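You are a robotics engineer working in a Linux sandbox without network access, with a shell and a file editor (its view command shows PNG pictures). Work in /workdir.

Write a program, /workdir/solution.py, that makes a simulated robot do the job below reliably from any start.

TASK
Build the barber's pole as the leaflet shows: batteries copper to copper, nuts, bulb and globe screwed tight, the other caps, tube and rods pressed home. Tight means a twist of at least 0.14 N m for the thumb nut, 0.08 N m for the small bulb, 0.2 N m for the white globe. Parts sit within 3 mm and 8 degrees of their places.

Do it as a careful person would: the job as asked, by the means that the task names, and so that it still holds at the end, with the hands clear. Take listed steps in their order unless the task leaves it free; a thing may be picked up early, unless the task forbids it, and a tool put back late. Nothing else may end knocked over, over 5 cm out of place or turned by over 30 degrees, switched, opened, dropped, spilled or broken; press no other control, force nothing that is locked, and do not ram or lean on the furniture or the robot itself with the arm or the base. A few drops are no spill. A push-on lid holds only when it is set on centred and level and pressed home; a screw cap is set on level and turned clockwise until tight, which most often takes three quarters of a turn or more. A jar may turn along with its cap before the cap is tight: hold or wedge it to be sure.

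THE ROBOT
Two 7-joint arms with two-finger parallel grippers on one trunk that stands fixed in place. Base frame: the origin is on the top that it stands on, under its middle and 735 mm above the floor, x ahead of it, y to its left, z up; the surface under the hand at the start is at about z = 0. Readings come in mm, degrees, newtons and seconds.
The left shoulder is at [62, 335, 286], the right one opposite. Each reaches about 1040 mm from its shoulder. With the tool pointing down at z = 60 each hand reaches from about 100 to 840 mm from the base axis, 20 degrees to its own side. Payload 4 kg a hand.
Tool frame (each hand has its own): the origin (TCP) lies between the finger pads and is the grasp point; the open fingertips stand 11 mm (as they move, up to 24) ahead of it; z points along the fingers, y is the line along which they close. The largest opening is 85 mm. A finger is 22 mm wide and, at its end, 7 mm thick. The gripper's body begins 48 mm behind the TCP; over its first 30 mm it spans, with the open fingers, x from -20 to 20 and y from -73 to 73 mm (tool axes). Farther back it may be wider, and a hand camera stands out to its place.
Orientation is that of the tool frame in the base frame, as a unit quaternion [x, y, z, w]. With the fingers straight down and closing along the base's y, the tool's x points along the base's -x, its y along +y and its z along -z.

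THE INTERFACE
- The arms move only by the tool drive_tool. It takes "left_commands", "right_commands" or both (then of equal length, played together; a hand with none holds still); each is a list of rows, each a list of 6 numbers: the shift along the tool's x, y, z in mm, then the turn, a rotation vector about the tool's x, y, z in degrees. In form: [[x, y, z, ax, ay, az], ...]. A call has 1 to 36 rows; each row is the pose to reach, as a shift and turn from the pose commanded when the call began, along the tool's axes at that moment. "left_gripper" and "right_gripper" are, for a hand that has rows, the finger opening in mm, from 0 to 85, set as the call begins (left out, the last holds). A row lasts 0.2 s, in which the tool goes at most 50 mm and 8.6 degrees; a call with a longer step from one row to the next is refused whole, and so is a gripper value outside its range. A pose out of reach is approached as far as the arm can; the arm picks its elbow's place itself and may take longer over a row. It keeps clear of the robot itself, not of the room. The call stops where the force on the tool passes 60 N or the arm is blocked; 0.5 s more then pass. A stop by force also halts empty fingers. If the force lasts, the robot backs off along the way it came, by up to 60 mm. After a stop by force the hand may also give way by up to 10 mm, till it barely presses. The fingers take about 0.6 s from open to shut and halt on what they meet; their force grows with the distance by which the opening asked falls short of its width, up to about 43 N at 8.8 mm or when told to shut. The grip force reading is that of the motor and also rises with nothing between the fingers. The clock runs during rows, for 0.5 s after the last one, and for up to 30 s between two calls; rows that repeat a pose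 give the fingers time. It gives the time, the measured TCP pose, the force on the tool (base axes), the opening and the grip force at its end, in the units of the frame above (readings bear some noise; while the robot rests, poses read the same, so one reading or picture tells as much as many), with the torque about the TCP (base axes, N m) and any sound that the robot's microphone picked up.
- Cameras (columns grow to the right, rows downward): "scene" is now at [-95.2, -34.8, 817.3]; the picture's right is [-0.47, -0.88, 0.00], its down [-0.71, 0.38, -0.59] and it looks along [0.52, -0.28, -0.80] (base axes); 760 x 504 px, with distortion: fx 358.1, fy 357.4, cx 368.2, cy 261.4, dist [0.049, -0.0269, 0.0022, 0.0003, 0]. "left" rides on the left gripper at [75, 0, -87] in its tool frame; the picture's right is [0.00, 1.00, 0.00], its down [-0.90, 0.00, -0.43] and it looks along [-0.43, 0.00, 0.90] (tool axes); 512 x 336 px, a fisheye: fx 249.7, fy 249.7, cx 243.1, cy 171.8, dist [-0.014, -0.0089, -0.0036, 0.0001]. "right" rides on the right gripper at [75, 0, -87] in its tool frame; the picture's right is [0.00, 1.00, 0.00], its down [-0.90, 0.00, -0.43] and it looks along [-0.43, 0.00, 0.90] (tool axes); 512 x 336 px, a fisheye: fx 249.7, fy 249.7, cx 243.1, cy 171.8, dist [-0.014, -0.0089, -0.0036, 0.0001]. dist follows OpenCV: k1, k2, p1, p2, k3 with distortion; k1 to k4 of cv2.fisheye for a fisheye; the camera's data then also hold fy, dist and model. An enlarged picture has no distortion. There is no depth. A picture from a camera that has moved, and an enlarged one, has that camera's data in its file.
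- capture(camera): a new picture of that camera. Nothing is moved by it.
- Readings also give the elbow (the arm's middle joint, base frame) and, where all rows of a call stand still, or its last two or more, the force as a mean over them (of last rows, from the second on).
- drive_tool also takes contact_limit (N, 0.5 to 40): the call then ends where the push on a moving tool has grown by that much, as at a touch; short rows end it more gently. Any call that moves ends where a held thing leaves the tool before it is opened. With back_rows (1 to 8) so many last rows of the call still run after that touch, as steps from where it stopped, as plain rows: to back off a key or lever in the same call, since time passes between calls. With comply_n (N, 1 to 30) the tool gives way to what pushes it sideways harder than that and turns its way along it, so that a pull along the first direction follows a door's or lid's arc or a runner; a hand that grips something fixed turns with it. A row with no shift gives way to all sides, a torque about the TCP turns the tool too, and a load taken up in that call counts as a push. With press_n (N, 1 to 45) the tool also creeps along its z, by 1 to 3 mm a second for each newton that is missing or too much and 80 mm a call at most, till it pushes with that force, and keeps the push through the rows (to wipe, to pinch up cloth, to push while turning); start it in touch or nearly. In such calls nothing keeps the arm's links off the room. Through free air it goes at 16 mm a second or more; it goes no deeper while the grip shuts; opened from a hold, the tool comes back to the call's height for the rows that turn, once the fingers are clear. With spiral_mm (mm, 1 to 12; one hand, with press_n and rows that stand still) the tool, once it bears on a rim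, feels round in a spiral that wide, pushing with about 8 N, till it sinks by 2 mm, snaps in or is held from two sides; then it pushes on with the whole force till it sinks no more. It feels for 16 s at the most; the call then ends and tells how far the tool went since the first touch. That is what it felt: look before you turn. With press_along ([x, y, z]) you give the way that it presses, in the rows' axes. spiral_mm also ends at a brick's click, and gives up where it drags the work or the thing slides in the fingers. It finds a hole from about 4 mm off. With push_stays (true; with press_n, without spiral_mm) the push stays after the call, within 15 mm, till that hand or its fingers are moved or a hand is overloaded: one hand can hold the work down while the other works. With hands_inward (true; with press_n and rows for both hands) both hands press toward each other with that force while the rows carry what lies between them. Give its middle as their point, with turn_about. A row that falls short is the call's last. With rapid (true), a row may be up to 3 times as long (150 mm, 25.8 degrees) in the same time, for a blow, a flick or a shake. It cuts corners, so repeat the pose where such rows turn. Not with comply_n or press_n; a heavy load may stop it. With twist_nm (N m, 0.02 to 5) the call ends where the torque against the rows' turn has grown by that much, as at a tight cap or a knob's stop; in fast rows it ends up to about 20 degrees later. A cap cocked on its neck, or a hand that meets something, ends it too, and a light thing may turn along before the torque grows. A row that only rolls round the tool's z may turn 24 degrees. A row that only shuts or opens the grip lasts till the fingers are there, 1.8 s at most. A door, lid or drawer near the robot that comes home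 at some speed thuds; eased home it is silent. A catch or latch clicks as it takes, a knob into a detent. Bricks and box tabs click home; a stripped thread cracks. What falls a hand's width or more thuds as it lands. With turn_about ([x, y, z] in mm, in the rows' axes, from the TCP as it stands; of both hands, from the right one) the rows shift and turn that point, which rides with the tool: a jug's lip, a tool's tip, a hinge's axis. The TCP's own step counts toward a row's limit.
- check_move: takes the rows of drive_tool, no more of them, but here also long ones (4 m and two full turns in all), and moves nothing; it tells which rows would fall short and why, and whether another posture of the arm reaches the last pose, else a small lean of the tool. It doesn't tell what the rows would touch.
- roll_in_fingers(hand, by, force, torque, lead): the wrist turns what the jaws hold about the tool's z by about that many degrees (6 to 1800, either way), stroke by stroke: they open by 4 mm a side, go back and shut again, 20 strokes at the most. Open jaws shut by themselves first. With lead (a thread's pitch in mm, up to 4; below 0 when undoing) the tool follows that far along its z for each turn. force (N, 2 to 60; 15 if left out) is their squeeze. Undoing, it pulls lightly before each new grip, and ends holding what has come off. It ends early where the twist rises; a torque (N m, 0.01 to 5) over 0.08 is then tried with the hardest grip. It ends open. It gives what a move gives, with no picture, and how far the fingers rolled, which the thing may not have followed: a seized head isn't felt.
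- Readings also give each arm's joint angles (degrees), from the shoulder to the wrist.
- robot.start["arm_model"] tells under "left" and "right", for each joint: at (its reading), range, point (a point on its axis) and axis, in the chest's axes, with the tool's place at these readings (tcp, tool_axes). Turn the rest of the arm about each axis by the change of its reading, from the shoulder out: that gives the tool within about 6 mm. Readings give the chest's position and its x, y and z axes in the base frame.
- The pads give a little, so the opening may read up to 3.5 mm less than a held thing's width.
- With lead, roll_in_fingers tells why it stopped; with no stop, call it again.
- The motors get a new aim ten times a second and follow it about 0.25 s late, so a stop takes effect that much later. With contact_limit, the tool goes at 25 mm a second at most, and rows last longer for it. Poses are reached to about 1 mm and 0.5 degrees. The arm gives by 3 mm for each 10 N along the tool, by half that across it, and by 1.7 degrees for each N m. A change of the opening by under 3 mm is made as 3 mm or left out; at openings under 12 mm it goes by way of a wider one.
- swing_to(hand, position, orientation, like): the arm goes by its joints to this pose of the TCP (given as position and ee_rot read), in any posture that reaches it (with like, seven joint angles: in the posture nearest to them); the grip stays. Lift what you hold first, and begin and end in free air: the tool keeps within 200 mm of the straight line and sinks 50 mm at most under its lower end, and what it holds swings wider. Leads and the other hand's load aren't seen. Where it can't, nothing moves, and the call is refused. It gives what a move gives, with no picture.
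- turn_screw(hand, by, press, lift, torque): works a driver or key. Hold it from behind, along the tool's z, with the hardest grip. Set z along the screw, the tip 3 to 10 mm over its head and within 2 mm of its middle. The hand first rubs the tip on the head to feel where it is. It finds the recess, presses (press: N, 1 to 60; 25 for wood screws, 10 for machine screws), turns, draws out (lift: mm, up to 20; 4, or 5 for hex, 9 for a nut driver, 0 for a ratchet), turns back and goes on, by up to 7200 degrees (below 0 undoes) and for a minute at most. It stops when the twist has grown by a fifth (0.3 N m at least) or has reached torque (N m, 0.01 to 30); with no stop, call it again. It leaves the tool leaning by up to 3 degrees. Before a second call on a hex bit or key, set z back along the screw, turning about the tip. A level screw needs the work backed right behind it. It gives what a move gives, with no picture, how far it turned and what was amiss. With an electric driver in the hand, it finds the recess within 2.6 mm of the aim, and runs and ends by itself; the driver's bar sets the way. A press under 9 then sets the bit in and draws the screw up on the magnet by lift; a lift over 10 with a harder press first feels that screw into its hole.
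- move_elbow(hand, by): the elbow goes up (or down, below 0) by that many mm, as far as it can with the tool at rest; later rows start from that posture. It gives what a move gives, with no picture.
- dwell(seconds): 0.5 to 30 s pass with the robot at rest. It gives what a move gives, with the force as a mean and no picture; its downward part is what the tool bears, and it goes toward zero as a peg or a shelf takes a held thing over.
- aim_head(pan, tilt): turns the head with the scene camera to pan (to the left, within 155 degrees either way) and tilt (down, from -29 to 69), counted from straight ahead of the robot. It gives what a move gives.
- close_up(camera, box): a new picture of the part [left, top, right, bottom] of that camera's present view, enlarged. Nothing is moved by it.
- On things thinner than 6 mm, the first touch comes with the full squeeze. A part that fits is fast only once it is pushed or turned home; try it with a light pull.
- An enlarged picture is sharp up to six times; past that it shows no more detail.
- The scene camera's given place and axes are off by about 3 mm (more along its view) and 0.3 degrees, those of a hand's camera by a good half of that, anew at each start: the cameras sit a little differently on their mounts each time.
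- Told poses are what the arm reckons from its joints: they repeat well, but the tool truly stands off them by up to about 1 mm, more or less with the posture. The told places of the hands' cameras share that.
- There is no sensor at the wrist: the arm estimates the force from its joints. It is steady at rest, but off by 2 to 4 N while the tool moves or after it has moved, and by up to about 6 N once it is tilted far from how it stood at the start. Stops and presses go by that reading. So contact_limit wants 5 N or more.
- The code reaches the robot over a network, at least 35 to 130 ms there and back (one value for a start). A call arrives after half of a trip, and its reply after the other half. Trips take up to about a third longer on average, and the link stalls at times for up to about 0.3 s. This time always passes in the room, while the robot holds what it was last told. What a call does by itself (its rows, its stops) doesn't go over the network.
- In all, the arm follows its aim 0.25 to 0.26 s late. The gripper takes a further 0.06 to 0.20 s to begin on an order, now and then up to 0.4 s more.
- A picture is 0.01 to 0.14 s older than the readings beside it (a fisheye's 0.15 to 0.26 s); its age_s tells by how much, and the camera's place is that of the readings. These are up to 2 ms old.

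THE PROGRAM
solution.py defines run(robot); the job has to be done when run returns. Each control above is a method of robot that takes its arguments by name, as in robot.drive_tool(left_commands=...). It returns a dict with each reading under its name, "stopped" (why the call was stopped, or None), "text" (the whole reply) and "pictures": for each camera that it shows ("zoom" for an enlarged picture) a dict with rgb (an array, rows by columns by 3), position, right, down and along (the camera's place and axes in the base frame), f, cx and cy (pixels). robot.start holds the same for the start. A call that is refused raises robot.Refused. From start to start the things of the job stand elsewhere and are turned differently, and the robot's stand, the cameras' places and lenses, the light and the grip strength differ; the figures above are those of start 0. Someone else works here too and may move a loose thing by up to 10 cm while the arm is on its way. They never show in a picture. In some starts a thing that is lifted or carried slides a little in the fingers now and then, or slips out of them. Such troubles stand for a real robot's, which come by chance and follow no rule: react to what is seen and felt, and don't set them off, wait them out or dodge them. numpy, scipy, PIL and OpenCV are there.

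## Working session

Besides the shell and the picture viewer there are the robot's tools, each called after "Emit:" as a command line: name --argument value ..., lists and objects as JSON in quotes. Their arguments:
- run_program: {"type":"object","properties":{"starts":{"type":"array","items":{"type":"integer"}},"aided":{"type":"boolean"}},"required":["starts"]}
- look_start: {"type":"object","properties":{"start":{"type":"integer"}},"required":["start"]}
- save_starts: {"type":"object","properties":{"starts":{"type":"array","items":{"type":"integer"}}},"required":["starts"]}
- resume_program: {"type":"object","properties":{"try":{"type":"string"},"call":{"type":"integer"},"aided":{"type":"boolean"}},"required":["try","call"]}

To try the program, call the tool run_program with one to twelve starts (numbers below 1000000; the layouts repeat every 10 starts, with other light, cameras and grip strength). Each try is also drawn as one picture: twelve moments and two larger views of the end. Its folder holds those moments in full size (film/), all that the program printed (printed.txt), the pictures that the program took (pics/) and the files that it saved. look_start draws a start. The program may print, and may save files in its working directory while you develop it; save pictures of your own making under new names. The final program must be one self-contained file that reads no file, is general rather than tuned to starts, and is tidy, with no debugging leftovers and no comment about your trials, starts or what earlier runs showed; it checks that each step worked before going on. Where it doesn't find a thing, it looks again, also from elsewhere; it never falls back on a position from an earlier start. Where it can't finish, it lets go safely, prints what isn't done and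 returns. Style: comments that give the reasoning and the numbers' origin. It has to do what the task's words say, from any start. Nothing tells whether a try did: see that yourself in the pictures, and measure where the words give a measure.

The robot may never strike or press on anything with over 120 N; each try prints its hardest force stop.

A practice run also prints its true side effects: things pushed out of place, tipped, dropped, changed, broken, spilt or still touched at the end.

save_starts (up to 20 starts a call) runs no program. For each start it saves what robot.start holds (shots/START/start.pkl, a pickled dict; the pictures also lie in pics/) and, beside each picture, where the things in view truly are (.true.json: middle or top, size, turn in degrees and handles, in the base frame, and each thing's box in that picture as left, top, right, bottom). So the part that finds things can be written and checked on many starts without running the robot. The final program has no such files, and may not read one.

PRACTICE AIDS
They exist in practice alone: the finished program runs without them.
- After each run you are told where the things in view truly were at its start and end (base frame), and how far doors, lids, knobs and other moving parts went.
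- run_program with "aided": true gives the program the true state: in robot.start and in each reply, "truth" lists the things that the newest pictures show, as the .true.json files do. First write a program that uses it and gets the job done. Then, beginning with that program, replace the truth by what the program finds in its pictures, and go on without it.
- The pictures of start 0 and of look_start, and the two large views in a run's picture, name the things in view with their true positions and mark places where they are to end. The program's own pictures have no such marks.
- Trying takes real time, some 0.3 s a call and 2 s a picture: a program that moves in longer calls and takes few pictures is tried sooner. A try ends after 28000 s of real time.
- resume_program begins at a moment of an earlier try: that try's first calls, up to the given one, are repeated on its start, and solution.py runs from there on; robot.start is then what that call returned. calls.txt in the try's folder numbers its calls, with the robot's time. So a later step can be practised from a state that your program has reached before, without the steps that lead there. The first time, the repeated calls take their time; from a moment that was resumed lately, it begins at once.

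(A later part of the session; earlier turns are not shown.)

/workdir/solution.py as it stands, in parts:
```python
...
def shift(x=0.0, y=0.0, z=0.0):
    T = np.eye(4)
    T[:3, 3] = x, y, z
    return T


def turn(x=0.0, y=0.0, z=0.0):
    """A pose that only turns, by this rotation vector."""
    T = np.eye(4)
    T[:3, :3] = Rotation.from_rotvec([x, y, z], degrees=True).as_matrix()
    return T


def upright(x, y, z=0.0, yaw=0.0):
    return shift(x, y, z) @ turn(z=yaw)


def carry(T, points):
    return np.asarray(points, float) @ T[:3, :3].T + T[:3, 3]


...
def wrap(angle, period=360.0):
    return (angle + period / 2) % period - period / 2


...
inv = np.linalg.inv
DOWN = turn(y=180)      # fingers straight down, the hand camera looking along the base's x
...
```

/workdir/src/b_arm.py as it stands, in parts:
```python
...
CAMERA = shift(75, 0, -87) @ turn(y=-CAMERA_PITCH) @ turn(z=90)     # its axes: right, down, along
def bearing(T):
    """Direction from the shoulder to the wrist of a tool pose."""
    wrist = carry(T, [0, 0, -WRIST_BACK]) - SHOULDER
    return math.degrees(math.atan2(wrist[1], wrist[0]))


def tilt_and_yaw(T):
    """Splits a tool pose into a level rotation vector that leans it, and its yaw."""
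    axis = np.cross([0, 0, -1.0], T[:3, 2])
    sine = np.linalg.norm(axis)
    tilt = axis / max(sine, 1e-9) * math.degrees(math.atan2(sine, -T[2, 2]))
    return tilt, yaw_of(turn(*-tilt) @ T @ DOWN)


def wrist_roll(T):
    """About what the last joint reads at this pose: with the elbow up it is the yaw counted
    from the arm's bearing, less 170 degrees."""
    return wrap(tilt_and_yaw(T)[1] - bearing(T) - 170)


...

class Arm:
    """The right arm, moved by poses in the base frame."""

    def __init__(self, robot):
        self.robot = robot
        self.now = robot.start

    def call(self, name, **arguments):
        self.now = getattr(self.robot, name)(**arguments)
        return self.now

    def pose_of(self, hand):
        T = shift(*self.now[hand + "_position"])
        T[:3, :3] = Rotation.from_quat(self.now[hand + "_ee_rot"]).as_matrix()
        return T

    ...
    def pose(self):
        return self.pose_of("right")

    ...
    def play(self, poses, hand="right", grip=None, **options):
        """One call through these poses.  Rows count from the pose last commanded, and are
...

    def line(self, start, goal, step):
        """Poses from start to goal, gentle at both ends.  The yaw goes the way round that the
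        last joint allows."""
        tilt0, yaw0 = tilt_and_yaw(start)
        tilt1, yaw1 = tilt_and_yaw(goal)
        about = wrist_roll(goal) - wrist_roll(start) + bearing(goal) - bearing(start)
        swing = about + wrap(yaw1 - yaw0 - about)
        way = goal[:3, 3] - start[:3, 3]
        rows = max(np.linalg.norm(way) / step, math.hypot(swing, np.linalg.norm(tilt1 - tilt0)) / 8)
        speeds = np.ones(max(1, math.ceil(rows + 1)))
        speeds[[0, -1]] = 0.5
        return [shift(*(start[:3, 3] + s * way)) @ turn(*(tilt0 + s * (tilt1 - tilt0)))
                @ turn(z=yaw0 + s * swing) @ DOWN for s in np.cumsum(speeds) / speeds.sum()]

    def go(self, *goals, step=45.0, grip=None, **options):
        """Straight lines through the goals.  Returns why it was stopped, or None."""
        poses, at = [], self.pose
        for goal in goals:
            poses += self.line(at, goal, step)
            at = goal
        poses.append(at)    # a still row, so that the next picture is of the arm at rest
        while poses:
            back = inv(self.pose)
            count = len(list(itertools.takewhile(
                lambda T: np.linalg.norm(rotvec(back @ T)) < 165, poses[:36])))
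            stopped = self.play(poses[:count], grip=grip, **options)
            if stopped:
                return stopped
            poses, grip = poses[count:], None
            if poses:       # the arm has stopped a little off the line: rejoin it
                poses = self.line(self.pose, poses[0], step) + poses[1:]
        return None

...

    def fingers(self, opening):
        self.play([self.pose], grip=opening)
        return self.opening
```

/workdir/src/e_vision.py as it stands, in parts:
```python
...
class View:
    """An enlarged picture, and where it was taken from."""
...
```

View /workdir/pics/a.png

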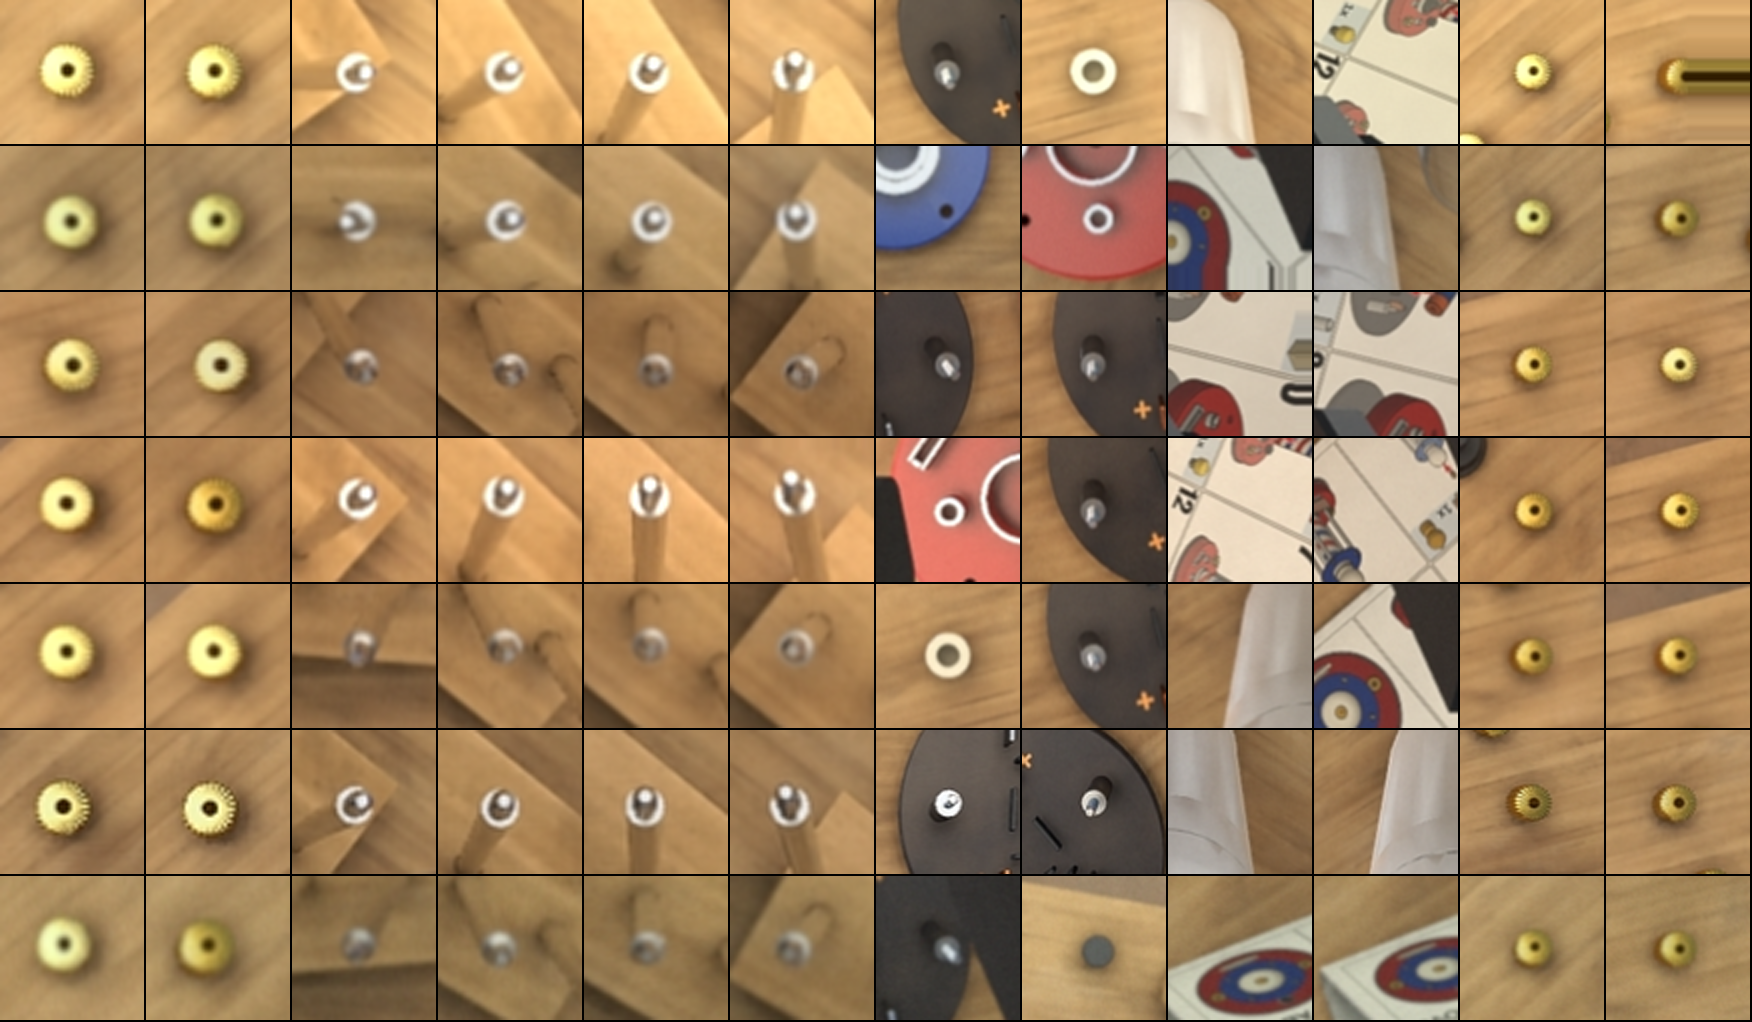

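```bash
cd /workdir; python3 - <<'E'
import re
s=open('src/b_arm.py').read()
s=s.replace('''    def line(self, start, goal, step):
        """Poses from start to goal, gentle at both ends.  The yaw goes the way round that the
        last joint allows."""
        tilt0, yaw0 = tilt_and_yaw(start)
        tilt1, yaw1 = tilt_and_yaw(goal)
        about = wrist_roll(goal) - wrist_roll(start) + bearing(goal) - bearing(start)
        swing = about + wrap(yaw1 - yaw0 - about)
        way = goal[:3, 3] - start[:3, 3]
        rows = max(np.linalg.norm(way) / step, math.hypot(swing, np.linalg.norm(tilt1 - tilt0)) / 8)
        speeds = np.ones(max(1, math.ceil(rows + 1)))
        speeds[[0, -1]] = 0.5
        return [shift(*(start[:3, 3] + s * way)) @ turn(*(tilt0 + s * (tilt1 - tilt0)))
                @ turn(z=yaw0 + s * swing) @ DOWN for s in np.cumsum(speeds) / speeds.sum()]

''','')
s=s.replace('''class Arm:''','''def line(start, goal, step):
    """Poses from start to goal, gentle at both ends.  The yaw goes the way round that the
    last joint allows."""
    tilt0, yaw0 = tilt_and_yaw(start)
    tilt1, yaw1 = tilt_and_yaw(goal)
    about = wrist_roll(goal) - wrist_roll(start) + bearing(goal) - bearing(start)
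    swing = about + wrap(yaw1 - yaw0 - about)
    way = goal[:3, 3] - start[:3, 3]
    rows = max(np.linalg.norm(way) / step, math.hypot(swing, np.linalg.norm(tilt1 - tilt0)) / 8)
    speeds = np.ones(1 if rows < 0.3 else math.ceil(rows + 1))
    speeds[[0, -1]] = 0.5
    return [shift(*(start[:3, 3] + s * way)) @ turn(*(tilt0 + s * (tilt1 - tilt0)))
            @ turn(z=yaw0 + s * swing) @ DOWN for s in np.cumsum(speeds) / speeds.sum()]


def camera_at(point, yaw, lean=0.0):
    """The tool pose that puts the hand camera at this point."""
    tool = turn(z=yaw) @ DOWN @ turn(y=lean)
    return shift(*(point - (tool @ CAMERA)[:3, 3])) @ tool


class Arm:''').replace('self.line(','line(')
s=s.replace('''    def fingers(self, opening):''','''    def swing(self, goal):
        """Goes by the joints to this pose, into the elbow-up posture that all planning assumes."""
        like = [bearing(goal), 15, 0, 72, 0, 70, wrist_roll(goal)]
        return self.call("swing_to", hand="right", position=goal[:3, 3].tolist(), like=like,
                         orientation=Rotation.from_matrix(goal[:3, :3]).as_quat().tolist())["stopped"]

    def park_left(self):
        """The left arm is not needed.  It goes out to its own side, straight across and with
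        its last joint turned away from its end."""
        start = self.pose_of("left")
        way = np.array([330, 720, 380]) - start[:3, 3]
        steps = np.linspace(0, 1, 25)[1:]
        self.play([shift(*(s * way)) @ start @ turn(z=-70 * s) for s in steps], hand="left")

    def fingers(self, opening):''')
open('src/b_arm.py','w').write(s)
E
cat > src/f_eyes.py <<'E'

class Eyes:
    """The right hand's camera."""

    def __init__(self, arm):
        self.arm = arm
        self.lens = arm.robot.start["pictures"]["right"]
        self.mount = np.eye(4)      # where the camera truly is, from where it is told to be

    def picture(self, point, half):
        """An enlargement that shows half mm to either side of the point."""
        x, y, z = carry(inv(self.arm.pose @ CAMERA), point)
        # The fisheye's pixels go by the angle from its axis; its distortion is too small to matter here.
        aside = math.hypot(x, y) + 1e-9
        u, v = np.array([self.lens["cx"], self.lens["cy"]]) + self.lens["f"] * math.atan2(aside, z) / aside * np.array([x, y])
        w = max(self.lens["f"] * math.atan2(half, math.hypot(aside, z)), 30)
        rows, columns = self.lens["rgb"].shape[:2]
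        u, v = np.clip(u, w / 2, columns - w / 2), np.clip(v, w / 2, rows - w / 2)
        box = [max(u - w, 0), max(v - w, 0), min(u + w, columns - 1), min(v + w, rows - 1)]
        reply = self.arm.robot.close_up(camera="right", box=[int(round(edge)) for edge in box])
        return View(reply["pictures"]["zoom"], self.mount, self.arm.opening)

E
cat src/[a-f]_*.py > solution.py; cat >> solution.py <<'E'
import pickle, time
def run(robot):
    a = Arm(robot); e = Eyes(a); out=[]
    orig = robot.close_up
    a.park_left()
    a.go(shift(z=400-a.pose[2,3]) @ a.pose)
    a.swing(camera_at(np.array([560,-335,500.]), 180, 20)); print(a.now['right_joint angles'], a.now['stopped'])
    def shot(name, P, half):
        v = e.picture(np.array(P,float), half)
        out.append((name, dict(position=v.told[:3,3], right=v.told[:3,0], down=v.told[:3,1], along=v.told[:3,2], f=v.focal, cx=v.centre[0], cy=v.centre[1], rgb=v.rgb), a.now['right_joint angles']))
    for name, P, yaws in [('foot',[446,-245,25],(60,130,200,270,330)), ('cover',[573,-418,38],(300,230,160,90,30))]:
        for yaw in yaws:
            a.go(camera_at(np.array(P)+[0,0,300], yaw)); shot(name, P, 95)
            a.go(upright(P[0],P[1],P[2]+(165 if name=='foot' else 100),yaw)@DOWN); shot(name, P, 95)
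            a.go(shift(z=60)@a.pose)
    for name,P,half in [('nut',[642,-294,10],16),('disc',[753,-405,15],28),('motor',[656,-217,20],32),('bat',[681,-531,19],35)]:
        for yaw in (130,220):
            a.go(shift(z=max(0,130-a.pose[2,3]))@a.pose, camera_at(np.array(P)+[0,0,190], yaw)); shot(name,P,half)
            if name!='disc' or yaw==220: a.go(upright(P[0],P[1],P[2]+45,yaw)@DOWN); shot(name,P,half)
    a.go(shift(z=250)@a.pose)
    for name,P,half in [('drum',[285,-300,140],30),('tube',[218,-218,160],38),('rod',[196,-62,168],12),('rod',[178,-26,168],12)]:
        for yaw in (130,220):
            a.go(camera_at(np.array(P)+[0,0,170], yaw)); shot(name,P,half)
            a.go(upright(P[0],P[1],max(P[2]+45,205),yaw)@DOWN); shot(name,P,half)
    # gripper outline, seen by the left camera
    a.go(upright(450,0,300,180)@DOWN); a.go(upright(500,150,150,180)@DOWN)
    T=camera_at(np.array([500,520,200.]),-90+0,0)
    G=shift(500,480,215)@turn(z=90)@DOWN@turn(y=115)
    a.call('swing_to',hand='left',position=[500,480,215],orientation=Rotation.from_matrix(G[:3,:3]).as_quat().tolist())
    g=[]
    for yaw,w in ((180,85),(270,85),(270,52),(270,22)):
        a.go(upright(500,150,150,yaw)@DOWN,grip=w); a.fingers(w)
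        g.append((a.pose, robot.close_up(camera='left',box=[143,71,343,271])['pictures']['zoom']))
    pickle.dump((out,g), open('cal.pkl','wb'))
E
```

```text
(no output)
```

Emit:
run_program --starts '[0]'

```text
start 0: the program crashed; ended at 167 s after 119 calls; force stops 0; side effects: none; picture: runs/008_start0/film.png
truly, at the start (base frame, mm): iron pole foot middle [446.0, -245.0, 30.0], turned 137.0 degrees; gear motor middle [654.0, -217.0, 24.0], turned 118.0 degrees; round battery middle [654.0, -576.0, 19.0], turned 149.0 degrees; round battery middle [681.0, -531.0, 19.0], turned 149.0 degrees; red pole cover middle [573.0, -418.0, 23.0], turned 144.0 degrees; striped drum middle [285.0, -300.0, 70.0], turned 158.0 degrees; open sign middle [224.0, 88.0, 25.0], turned 123.0 degrees; thumb nut middle [642.0, -294.0, 7.0], turned 116.0 degrees; thumb nut middle [694.0, -329.0, 7.0], turned 99.0 degrees; ribbed switch cap middle [288.0, 153.0, 8.0], turned 136.0 degrees; drive disc middle [753.0, -405.0, 15.0], turned 135.0 degrees; clear tube middle [218.0, -218.0, 80.0], turned 130.0 degrees; guard rod middle [196.0, -62.0, 92.0], turned 116.0 degrees; guard rod middle [178.0, -26.0, 92.0], turned 116.0 degrees; guard rod middle [161.0, 10.0, 92.0], turned 116.0 degrees; guard rod middle [144.0, 46.0, 92.0], turned 116.0 degrees
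truly, at the end (base frame, mm): iron pole foot middle [446.0, -245.0, 30.0], turned 137.0 degrees; gear motor middle [654.0, -217.0, 24.0], turned 118.0 degrees; round battery middle [654.0, -576.0, 19.0], turned 149.0 degrees; round battery middle [681.0, -531.0, 19.0], turned 149.0 degrees; red pole cover middle [573.0, -418.0, 23.0], turned 144.0 degrees; striped drum middle [285.0, -300.0, 70.0], turned 158.0 degrees; open sign middle [224.0, 88.0, 25.0], turned 123.0 degrees; thumb nut middle [642.0, -294.0, 7.0], turned 116.0 degrees; thumb nut middle [694.0, -329.0, 7.0], turned 99.0 degrees; ribbed switch cap middle [288.0, 153.0, 8.0], turned 136.0 degrees; drive disc middle [753.0, -405.0, 15.0], turned 135.0 degrees; clear tube middle [218.0, -218.0, 80.0], turned 130.0 degrees; guard rod middle [196.0, -62.0, 92.0], turned 116.0 degrees; guard rod middle [178.0, -26.0, 92.0], turned 116.0 degrees; guard rod middle [161.0, 10.0, 92.0], turned 116.0 degrees; guard rod middle [144.0, 46.0, 92.0], turned 116.0 degrees
[-8.9, 5.8, -8.6, 88.2, 0.5, 66.2, 0.1] None
Traceback (most recent call last):
  File "solution.py", line 644, in run
    a.call('swing_to',hand='left',position=[500,480,215],orientation=Rotation.from_matrix(G[:3,:3]).as_quat().tolist())
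    ~~~~~~^^^^^^^^^^^^^^^^^^^^^^^^^^^^^^^^^^^^^^^^^^^^^^^^^^^^^^^^^^^^^^^^^^^^^^^^^^^^^^^^^^^^^^^^^^^^^^^^^^^^^^^^^^^^^
  File "solution.py", line 140, in call
    self.now = getattr(self.robot, name)(**arguments)
               ~~~~~~~~~~~~~~~~~~~~~~~~~^^^^^^^^^^^^^
Refused: it found no way there; nothing moved
```

```bash
cd /workdir; ls; wc -l src/* dev/*.py; cat src/a_base.py src/b_arm.py
```

```text
dev
pics
runs
shots
solution.py
src
start0
   61 src/a_base.py
  152 src/b_arm.py
  104 src/c_shapes.py
   70 src/d_parts.py
  206 src/e_vision.py
   22 src/f_eyes.py
   15 dev/S.py
   28 dev/leaf.py
   82 dev/lib0.py
   42 dev/meas.py
   12 dev/mont.py
    9 dev/t1.py
   19 dev/t2.py
   25 dev/t3.py
  847 total
"""Builds the barber's pole from its kit with the right arm.

Lengths are mm, angles degrees, forces N.  A pose is a 4 x 4 matrix in the base frame.
Every part has its own frame: the origin under its middle, z up as it stands on the table.
"""
import itertools
import math

import cv2
import numpy as np
from scipy.optimize import least_squares
from scipy.spatial.transform import Rotation


class Trouble(Exception):
    """A step did not work out."""


# ----------------------------------------------------------------------------- poses

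def shift(x=0.0, y=0.0, z=0.0):
    T = np.eye(4)
    T[:3, 3] = x, y, z
    return T


def turn(x=0.0, y=0.0, z=0.0):
    """A pose that only turns, by this rotation vector."""
    T = np.eye(4)
    T[:3, :3] = Rotation.from_rotvec([x, y, z], degrees=True).as_matrix()
    return T


def upright(x, y, z=0.0, yaw=0.0):
    return shift(x, y, z) @ turn(z=yaw)


def carry(T, points):
    return np.asarray(points, float) @ T[:3, :3].T + T[:3, 3]


def rotvec(T):
    return Rotation.from_matrix(T[:3, :3]).as_rotvec(degrees=True)


def yaw_of(T):
    return math.degrees(math.atan2(T[1, 0], T[0, 0]))


def wrap(angle, period=360.0):
    return (angle + period / 2) % period - period / 2


def apart(A, B):
    """Distance between two poses, seen from above."""
    return float(np.linalg.norm(A[:2, 3] - B[:2, 3]))


inv = np.linalg.inv
DOWN = turn(y=180)      # fingers straight down, the hand camera looking along the base's x


# ----------------------------------------------------------------------------- the arm

SHOULDER = np.array([62.0, -335.0, 286.0])
WRIST_BACK = 310.0      # TCP to the wrist's bend, from arm_model
ARM_SPAN = 735.0        # upper arm and forearm, from arm_model
CAMERA_PITCH = 25.5     # the hand camera looks inward by asin(0.43)
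CAMERA = shift(75, 0, -87) @ turn(y=-CAMERA_PITCH) @ turn(z=90)     # its axes: right, down, along


def bearing(T):
    """Direction from the shoulder to the wrist of a tool pose."""
    wrist = carry(T, [0, 0, -WRIST_BACK]) - SHOULDER
    return math.degrees(math.atan2(wrist[1], wrist[0]))


def tilt_and_yaw(T):
    """Splits a tool pose into a level rotation vector that leans it, and its yaw."""
    axis = np.cross([0, 0, -1.0], T[:3, 2])
    sine = np.linalg.norm(axis)
    tilt = axis / max(sine, 1e-9) * math.degrees(math.atan2(sine, -T[2, 2]))
    return tilt, yaw_of(turn(*-tilt) @ T @ DOWN)


def wrist_roll(T):
    """About what the last joint reads at this pose: with the elbow up it is the yaw counted
    from the arm's bearing, less 170 degrees."""
    return wrap(tilt_and_yaw(T)[1] - bearing(T) - 170)


def reachable(T):
    """Whether the arm takes this pose with its elbow up and its joints off their ends."""
    to_wrist = carry(T, [0, 0, -WRIST_BACK]) - SHOULDER
    span = np.linalg.norm(to_wrist)
    if not 290 < span < ARM_SPAN - 14 or abs(wrist_roll(T)) > 145:
        return False
    # The forearm (314 mm) dips under the line to the wrist by the angle of the arm's triangle.
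    dip = math.acos((span ** 2 + 314 ** 2 - 421 ** 2) / (2 * span * 314))
    slope = math.asin(to_wrist[2] / span) - dip
    out = to_wrist[:2] / np.linalg.norm(to_wrist[:2])
    forearm = np.r_[out * math.cos(slope), math.sin(slope)]
    return math.degrees(math.acos(forearm @ T[:3, 2])) < 110     # the wrist bends 117 at most


def tip_reach(opening):
    """How far the fingertips stand ahead of the TCP: they swing on links of 57 mm."""
    return math.sqrt(57.15 ** 2 - (opening / 2 - 4.9) ** 2) - 32.0


def line(start, goal, step):
    """Poses from start to goal, gentle at both ends.  The yaw goes the way round that the
    last joint allows."""
    tilt0, yaw0 = tilt_and_yaw(start)
    tilt1, yaw1 = tilt_and_yaw(goal)
    about = wrist_roll(goal) - wrist_roll(start) + bearing(goal) - bearing(start)
    swing = about + wrap(yaw1 - yaw0 - about)
    way = goal[:3, 3] - start[:3, 3]
    rows = max(np.linalg.norm(way) / step, math.hypot(swing, np.linalg.norm(tilt1 - tilt0)) / 8)
    speeds = np.ones(1 if rows < 0.3 else math.ceil(rows + 1))
    speeds[[0, -1]] = 0.5
    return [shift(*(start[:3, 3] + s * way)) @ turn(*(tilt0 + s * (tilt1 - tilt0)))
            @ turn(z=yaw0 + s * swing) @ DOWN for s in np.cumsum(speeds) / speeds.sum()]


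def camera_at(point, yaw, lean=0.0):
    """The tool pose that puts the hand camera at this point."""
    tool = turn(z=yaw) @ DOWN @ turn(y=lean)
    return shift(*(point - (tool @ CAMERA)[:3, 3])) @ tool


class Arm:
    """The right arm, moved by poses in the base frame."""

    def __init__(self, robot):
        self.robot = robot
        self.now = robot.start

    def call(self, name, **arguments):
        self.now = getattr(self.robot, name)(**arguments)
        return self.now

    def pose_of(self, hand):
        T = shift(*self.now[hand + "_position"])
        T[:3, :3] = Rotation.from_quat(self.now[hand + "_ee_rot"]).as_matrix()
        return T

    @property
    def pose(self):
        return self.pose_of("right")

    @property
    def opening(self):
        return self.now["right_grip_width"]

    @property
    def force(self):
        return np.array(self.now["right_contact_force"])

    def play(self, poses, hand="right", grip=None, **options):
        """One call through these poses.  Rows count from the pose last commanded, and are
        taken from the measured one: what the arm fell short by is thereby made up for."""
        back = inv(self.pose_of(hand))
        rows = [np.r_[(back @ T)[:3, 3], rotvec(back @ T)].tolist() for T in poses]
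        if grip is not None:
            options[hand + "_gripper"] = float(np.clip(grip, 0, 85))
        return self.call("drive_tool", **{hand + "_commands": rows}, **options)["stopped"]

    def go(self, *goals, step=45.0, grip=None, **options):
        """Straight lines through the goals.  Returns why it was stopped, or None."""
        poses, at = [], self.pose
        for goal in goals:
            poses += line(at, goal, step)
            at = goal
        poses.append(at)    # a still row, so that the next picture is of the arm at rest
        while poses:
            back = inv(self.pose)
            count = len(list(itertools.takewhile(
                lambda T: np.linalg.norm(rotvec(back @ T)) < 165, poses[:36])))
            stopped = self.play(poses[:count], grip=grip, **options)
            if stopped:
                return stopped
            poses, grip = poses[count:], None
            if poses:       # the arm has stopped a little off the line: rejoin it
                poses = line(self.pose, poses[0], step) + poses[1:]
        return None

    def settle(self, goal, within=0.15):
        """Small corrections till the measured pose is the goal; one move alone ends 1 mm off."""
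        for _ in range(4):
            off = inv(goal) @ self.pose
            if np.linalg.norm(off[:3, 3]) < within and np.linalg.norm(rotvec(off)) < within:
                break
            self.go(goal)

    def swing(self, goal):
        """Goes by the joints to this pose, into the elbow-up posture that all planning assumes."""
        like = [bearing(goal), 15, 0, 72, 0, 70, wrist_roll(goal)]
        return self.call("swing_to", hand="right", position=goal[:3, 3].tolist(), like=like,
                         orientation=Rotation.from_matrix(goal[:3, :3]).as_quat().tolist())["stopped"]

    def park_left(self):
        """The left arm is not needed.  It goes out to its own side, straight across and with
        its last joint turned away from its end."""
        start = self.pose_of("left")
        way = np.array([330, 720, 380]) - start[:3, 3]
        steps = np.linspace(0, 1, 25)[1:]
        self.play([shift(*(s * way)) @ start @ turn(z=-70 * s) for s in steps], hand="left")

    def fingers(self, opening):
        self.play([self.pose], grip=opening)
        return self.opening
```

```bash
cd /workdir; cat src/c_shapes.py src/d_parts.py
```

```text
# ----------------------------------------------------------------------------- shapes

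class Lathe:
    """A turned body.  The profile is a closed line of (radius, height) that runs out along
    the underside, up the outside and back in."""

    def __init__(self, profile, at=None):
        self.profile = np.array(profile, float)
        self.at = np.eye(4) if at is None else at
        self.low = self.profile[:, 1].min()
        cells = np.round((self.profile - [0, self.low]) * 8).astype(np.int32) + 1
        self.section = cv2.fillPoly(np.zeros(cells.max(0)[::-1] + 2, np.uint8), [cells], 1)

    def inside(self, points):
        local = carry(inv(self.at), points)
        rows, columns = self.section.shape
        row = np.clip((local[..., 2] - self.low) * 8 + 1.5, 0, rows - 1).astype(int)
        column = np.minimum(np.hypot(local[..., 0], local[..., 1]) * 8 + 1.5, columns - 1).astype(int)
        return self.section[row, column] > 0

    def edges(self, eye, spacing):
        """Points and directions of its corners and of its outline as seen from the eye."""
        eye = carry(inv(self.at), eye)
        sides = np.roll(self.profile, -1, 0) - self.profile
        normals = sides[:, ::-1] * [1, -1] / np.linalg.norm(sides, axis=1)[:, None]
        found = []
        for (r, z), side, normal, before in zip(self.profile, sides, normals, np.roll(normals, 1, 0)):
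            if r > 0:
                angle = np.linspace(0, 2 * np.pi, int(np.clip(6.3 * r / spacing, 12, 90)), endpoint=False)
                c, s = np.cos(angle), np.sin(angle)
                sight = np.c_[eye[0] * c + eye[1] * s - r, np.full(len(c), eye[2] - z)]
                front, front_before = sight @ normal > 0, sight @ before > 0
                sharp = normal @ before < 0.87      # a bend under 30 degrees shows no line
                shown = (front != front_before) | (sharp & front)
                found.append(np.c_[r * c, r * s, z + 0 * c, -s, c, 0 * c][shown])
            lean = normal[0] * math.hypot(eye[0], eye[1])
            grazing = (normal[0] * r - normal[1] * (eye[2] - z)) / lean if lean > 1e-6 else 2
            if abs(grazing) < 1:
                count = int(np.clip(np.linalg.norm(side) / spacing, 1, 30))
                along = [r, z] + np.outer((np.arange(count) + 0.5) / count, side)
                for sign in (-1, 1):
                    angle = math.atan2(eye[1], eye[0]) + sign * math.acos(grazing)
                    lift = np.array([[math.cos(angle), math.sin(angle), 0], [0, 0, 1]])
                    found.append(np.c_[along @ lift, np.tile(side @ lift, (count, 1))])
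        found = np.vstack(found)
        return carry(self.at, found[:, :3]), found[:, 3:] @ self.at[:3, :3].T


class Block:
    """A box, given by two opposite corners."""

    def __init__(self, low, high, at=None):
        self.corners = np.array([low, high], float)
        self.at = np.eye(4) if at is None else at

    def inside(self, points):
        local = carry(inv(self.at), points)
        return np.all((local > self.corners[0]) & (local < self.corners[1]), axis=-1)

    def edges(self, eye, spacing):
        eye = carry(inv(self.at), eye)
        front = [eye < self.corners[0], eye > self.corners[1]]
        found = [np.zeros((0, 6))]
        for axis, i, j in itertools.product(range(3), (0, 1), (0, 1)):
            a, b = (axis + 1) % 3, (axis + 2) % 3
            low, high = self.corners[:, axis]
            if front[i][a] or front[j][b]:
                count = int(np.clip((high - low) / spacing, 1, 30))
                edge = np.zeros((count, 6))
                edge[:, axis] = low + (high - low) * (np.arange(count) + 1) / (count + 1)
                edge[:, a], edge[:, b], edge[:, 3 + axis] = self.corners[i, a], self.corners[j, b], 1
                found.append(edge)
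        found = np.vstack(found)
        return carry(self.at, found[:, :3]), found[:, 3:] @ self.at[:3, :3].T


def post(radius, low, high, x=0.0, y=0.0, bore=0.0):
    return Lathe([(bore, low), (radius, low), (radius, high), (bore, high)], shift(x, y))


def hidden(points, eye, bodies):
    """Which points lie behind one of the bodies.  The first 1.5 mm of a ray are left out, as
    it sets out from a surface; its steps grow, since only near things are thin."""
    toward = eye - points
    toward /= np.linalg.norm(toward, axis=1)[:, None]
    rays = points[:, None] + toward[:, None] * np.geomspace(1.5, 120, 40)[:, None]
    behind = np.zeros(len(points), bool)
    for body in bodies:
        behind |= body.inside(rays).any(axis=1)
    return behind


def seen_edges(bodies, eye, spacing, screens=()):
    """The edges of the bodies that neither they nor the screens hide from the eye."""
    points, directions = map(np.vstack, zip(*(body.edges(eye, spacing) for body in bodies)))
    directions /= np.linalg.norm(directions, axis=1)[:, None]
    # Set out from just beside the edge, on either side: an outline is hidden on one side only.
    beside = np.cross(directions, eye - points)
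    beside *= 0.3 / (np.linalg.norm(beside, axis=1)[:, None] + 1e-9)
    everything = list(bodies) + list(screens)
    shown = ~(hidden(points + beside, eye, everything) & hidden(points - beside, eye, everything))
    return points[shown], directions[shown]


# ----------------------------------------------------------------------------- the kit
# Shapes were measured in enlarged pictures of the parts, to about 0.3 mm.

def band(inner, outer, z):
    """Points that cover a ring."""
    return np.array([(r * math.cos(a), r * math.sin(a), z) for r in np.linspace(inner, outer, 3)
                     for a in np.linspace(0, 2 * np.pi, 20, endpoint=False)])


def strip(x0, x1, y0, y1, z):
    return np.array([(x, y, z) for x in np.linspace(x0, x1, 8) for y in np.linspace(y0, y1, 4)])


class Part:
    """bodies: its shape, the main body first.  level: the height of its plainest outline from
    above.  patches: its colours.  period: the turn after which it looks the same (0: any).
    rest: how high it stands over the table as laid out."""

    def __init__(self, name, bodies, level, patches, period=0, rest=0.0, is_round=True):
        self.name, self.bodies, self.patches = name, bodies, patches
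        self.level, self.period, self.rest, self.round = level + rest, period, rest, is_round
        points, directions = seen_edges(bodies[:1] if is_round else bodies, np.array([0, 0, 2000.0]), 1.5)
        near = (abs(points[:, 2] - level) < 14) & (abs(directions[:, 2]) < 0.5)
        self.outline = points[near], directions[near]
        self.radius = np.hypot(*points[:, :2].T).max()
        self.height = points[:, 2].max()


STUD_X, BAY_Y, SOCKET_XY, PIN_Y, SLOT_Y = 64.0, 42.5, 32.5, 64.0, -64.0
FLOOR_Z, DECK_Z = 12.0, 35.0        # the tops of the foot's plate and of the cover
CORNERS = [(x * SOCKET_XY, y * SOCKET_XY) for x, y in ((1, 1), (-1, 1), (-1, -1), (1, -1))]

FOOT = Part("iron foot", [post(88, 0, FLOOR_Z)]
            + [Lathe([(0, 12), (7, 12), (7, 44), (3, 44), (3, 58), (2.2, 59), (0, 59)], shift(x)) for x in (-STUD_X, STUD_X)]
            + [Block((x - 1.25, y - 7, 12), (x + 1.25, y + 7, 30)) for x in (-26.8, 26.8) for y in (-BAY_Y, BAY_Y)],
            12, [("dark", band(20, 80, 12))], period=180)
COVER = Part("red cover", [Lathe([(5.5, 32), (82, 32), (82, 0), (85, 0), (85, DECK_Z), (26.5, DECK_Z), (26.5, 47),
                                  (23.5, 47), (23.5, DECK_Z), (5.5, DECK_Z)])]
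             + [post(8.3, DECK_Z, 44, x, y, bore=5.3) for x, y in CORNERS]
             + [post(4, DECK_Z - 0.1, DECK_Z + 0.1, x) for x in (-STUD_X, STUD_X)]
             + [Block((-21.5, SLOT_Y + y - 1.3, DECK_Z), (21.5, SLOT_Y + y + 1.3, 44)) for y in (-4.3, 4.3)],
             DECK_Z, [("red", band(56, 80, DECK_Z))], period=360)
BATTERY = Part("battery", [Lathe([(0, -25), (13, -25), (13, 23.5), (0, 23.5)], shift(z=13) @ turn(y=90))], 13,
               [("blue", strip(-20, 4, -9, 9, 20)), ("copper", strip(12, 21, -9, 9, 20))], period=360, rest=6, is_round=False)
MOTOR = Part("motor", [Lathe([(0, 12), (16.3, 12), (16.3, 22), (3, 22), (3, 47), (2.2, 48), (0, 48)]), Block((-20, -17, 0), (20, 17, 12))],
             22, [("grey", band(7, 14, 22))], period=180)
NUT = Part("thumb nut", [post(10.6, 0, 14, bore=3.1)], 14, [("brass", band(5, 9, 14)), ("black", band(0, 1.2, 14))])
KNOB = Part("switch cap", [post(9.7, 0, 15.5)], 15, [("dark", band(0, 7, 16)), ("wood", band(17, 19, 0))])
DISC = Part("drive disc", [Lathe([(0, 0), (21.5, 0), (21.5, 3), (18.5, 3), (18.5, 10), (16, 13), (8, 13), (8, 30), (0, 30)])], 3,
            [("dark", band(3, 16, 12))])
DRUM = Part("striped drum", [post(21, 0, 140, bore=19)], 140, [("white", band(19.7, 20.3, 140))])
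TUBE = Part("clear tube", [post(29.5, 0, 160, bore=27)], 160, [("glass", band(27.8, 28.7, 160))])
ROD = Part("guard rod", [Lathe([(0, 0), (5, 0), (5, 159), (3.5, 159), (3.5, 167), (1.5, 172), (0, 172)])], 159,
           [("grey", band(3.5, 4.5, 159))], rest=6)
PLATE = Part("blue top plate", [Lathe([(0, 0), (26.5, 0), (26.5, 7), (56, 7), (56, 12), (25.5, 12), (25.5, 24), (18.3, 24), (18.3, 33),
                                       (13.3, 33), (13.3, 12), (0, 12)])]
             + [post(4.3, 11.9, 12.1, x, y) for x, y in CORNERS], 12, [("blue", band(32, 52, 12))], period=90)
HOLDER = Part("lamp holder", [Lathe([(0, 0), (13, 0), (13, 33), (7, 33), (7, 21), (0, 21)])], 33, [("white", band(8.5, 11.5, 33))])
BULB = Part("bulb", [Lathe([(0, 0), (6.5, 0), (6.5, 12), (11.6, 20), (11.6, 36), (4, 45), (0, 45)])], 33,
            [("yellow", band(1, 9, 40))], rest=3)
GLOBE = Part("white globe", [Lathe([(0, 0), (22.7, 0)] + [(30.1 * math.cos(a), 31 + 30.1 * math.sin(a)) for a in np.radians(np.arange(-41, 86, 14))]
                                   + [(3, 61.1), (3, 69), (2.2, 70), (0, 70)])], 31, [("white", band(10, 22, 52))])
FINIAL = Part("brass finial", [Lathe([(0, 0), (7, 0), (7, 7.5), (5, 10.5), (8.9, 15), (8.9, 19.5), (1, 28.3), (0, 28.3)])], 19,
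              [("brass", band(1, 7, 22))])
SIGN = Part("sign", [Block((-30, -2.5, 10), (30, 2.5, 40))], 40, [("white", strip(-26, 26, -0.8, 0.8, 40))], period=180, rest=5.5, is_round=False)

KIT = {FOOT: 1, BATTERY: 2, MOTOR: 1, COVER: 1, NUT: 2, KNOB: 1, DISC: 1, DRUM: 1, TUBE: 1, ROD: 4,
       PLATE: 1, HOLDER: 1, BULB: 1, GLOBE: 1, FINIAL: 1, SIGN: 1}
```

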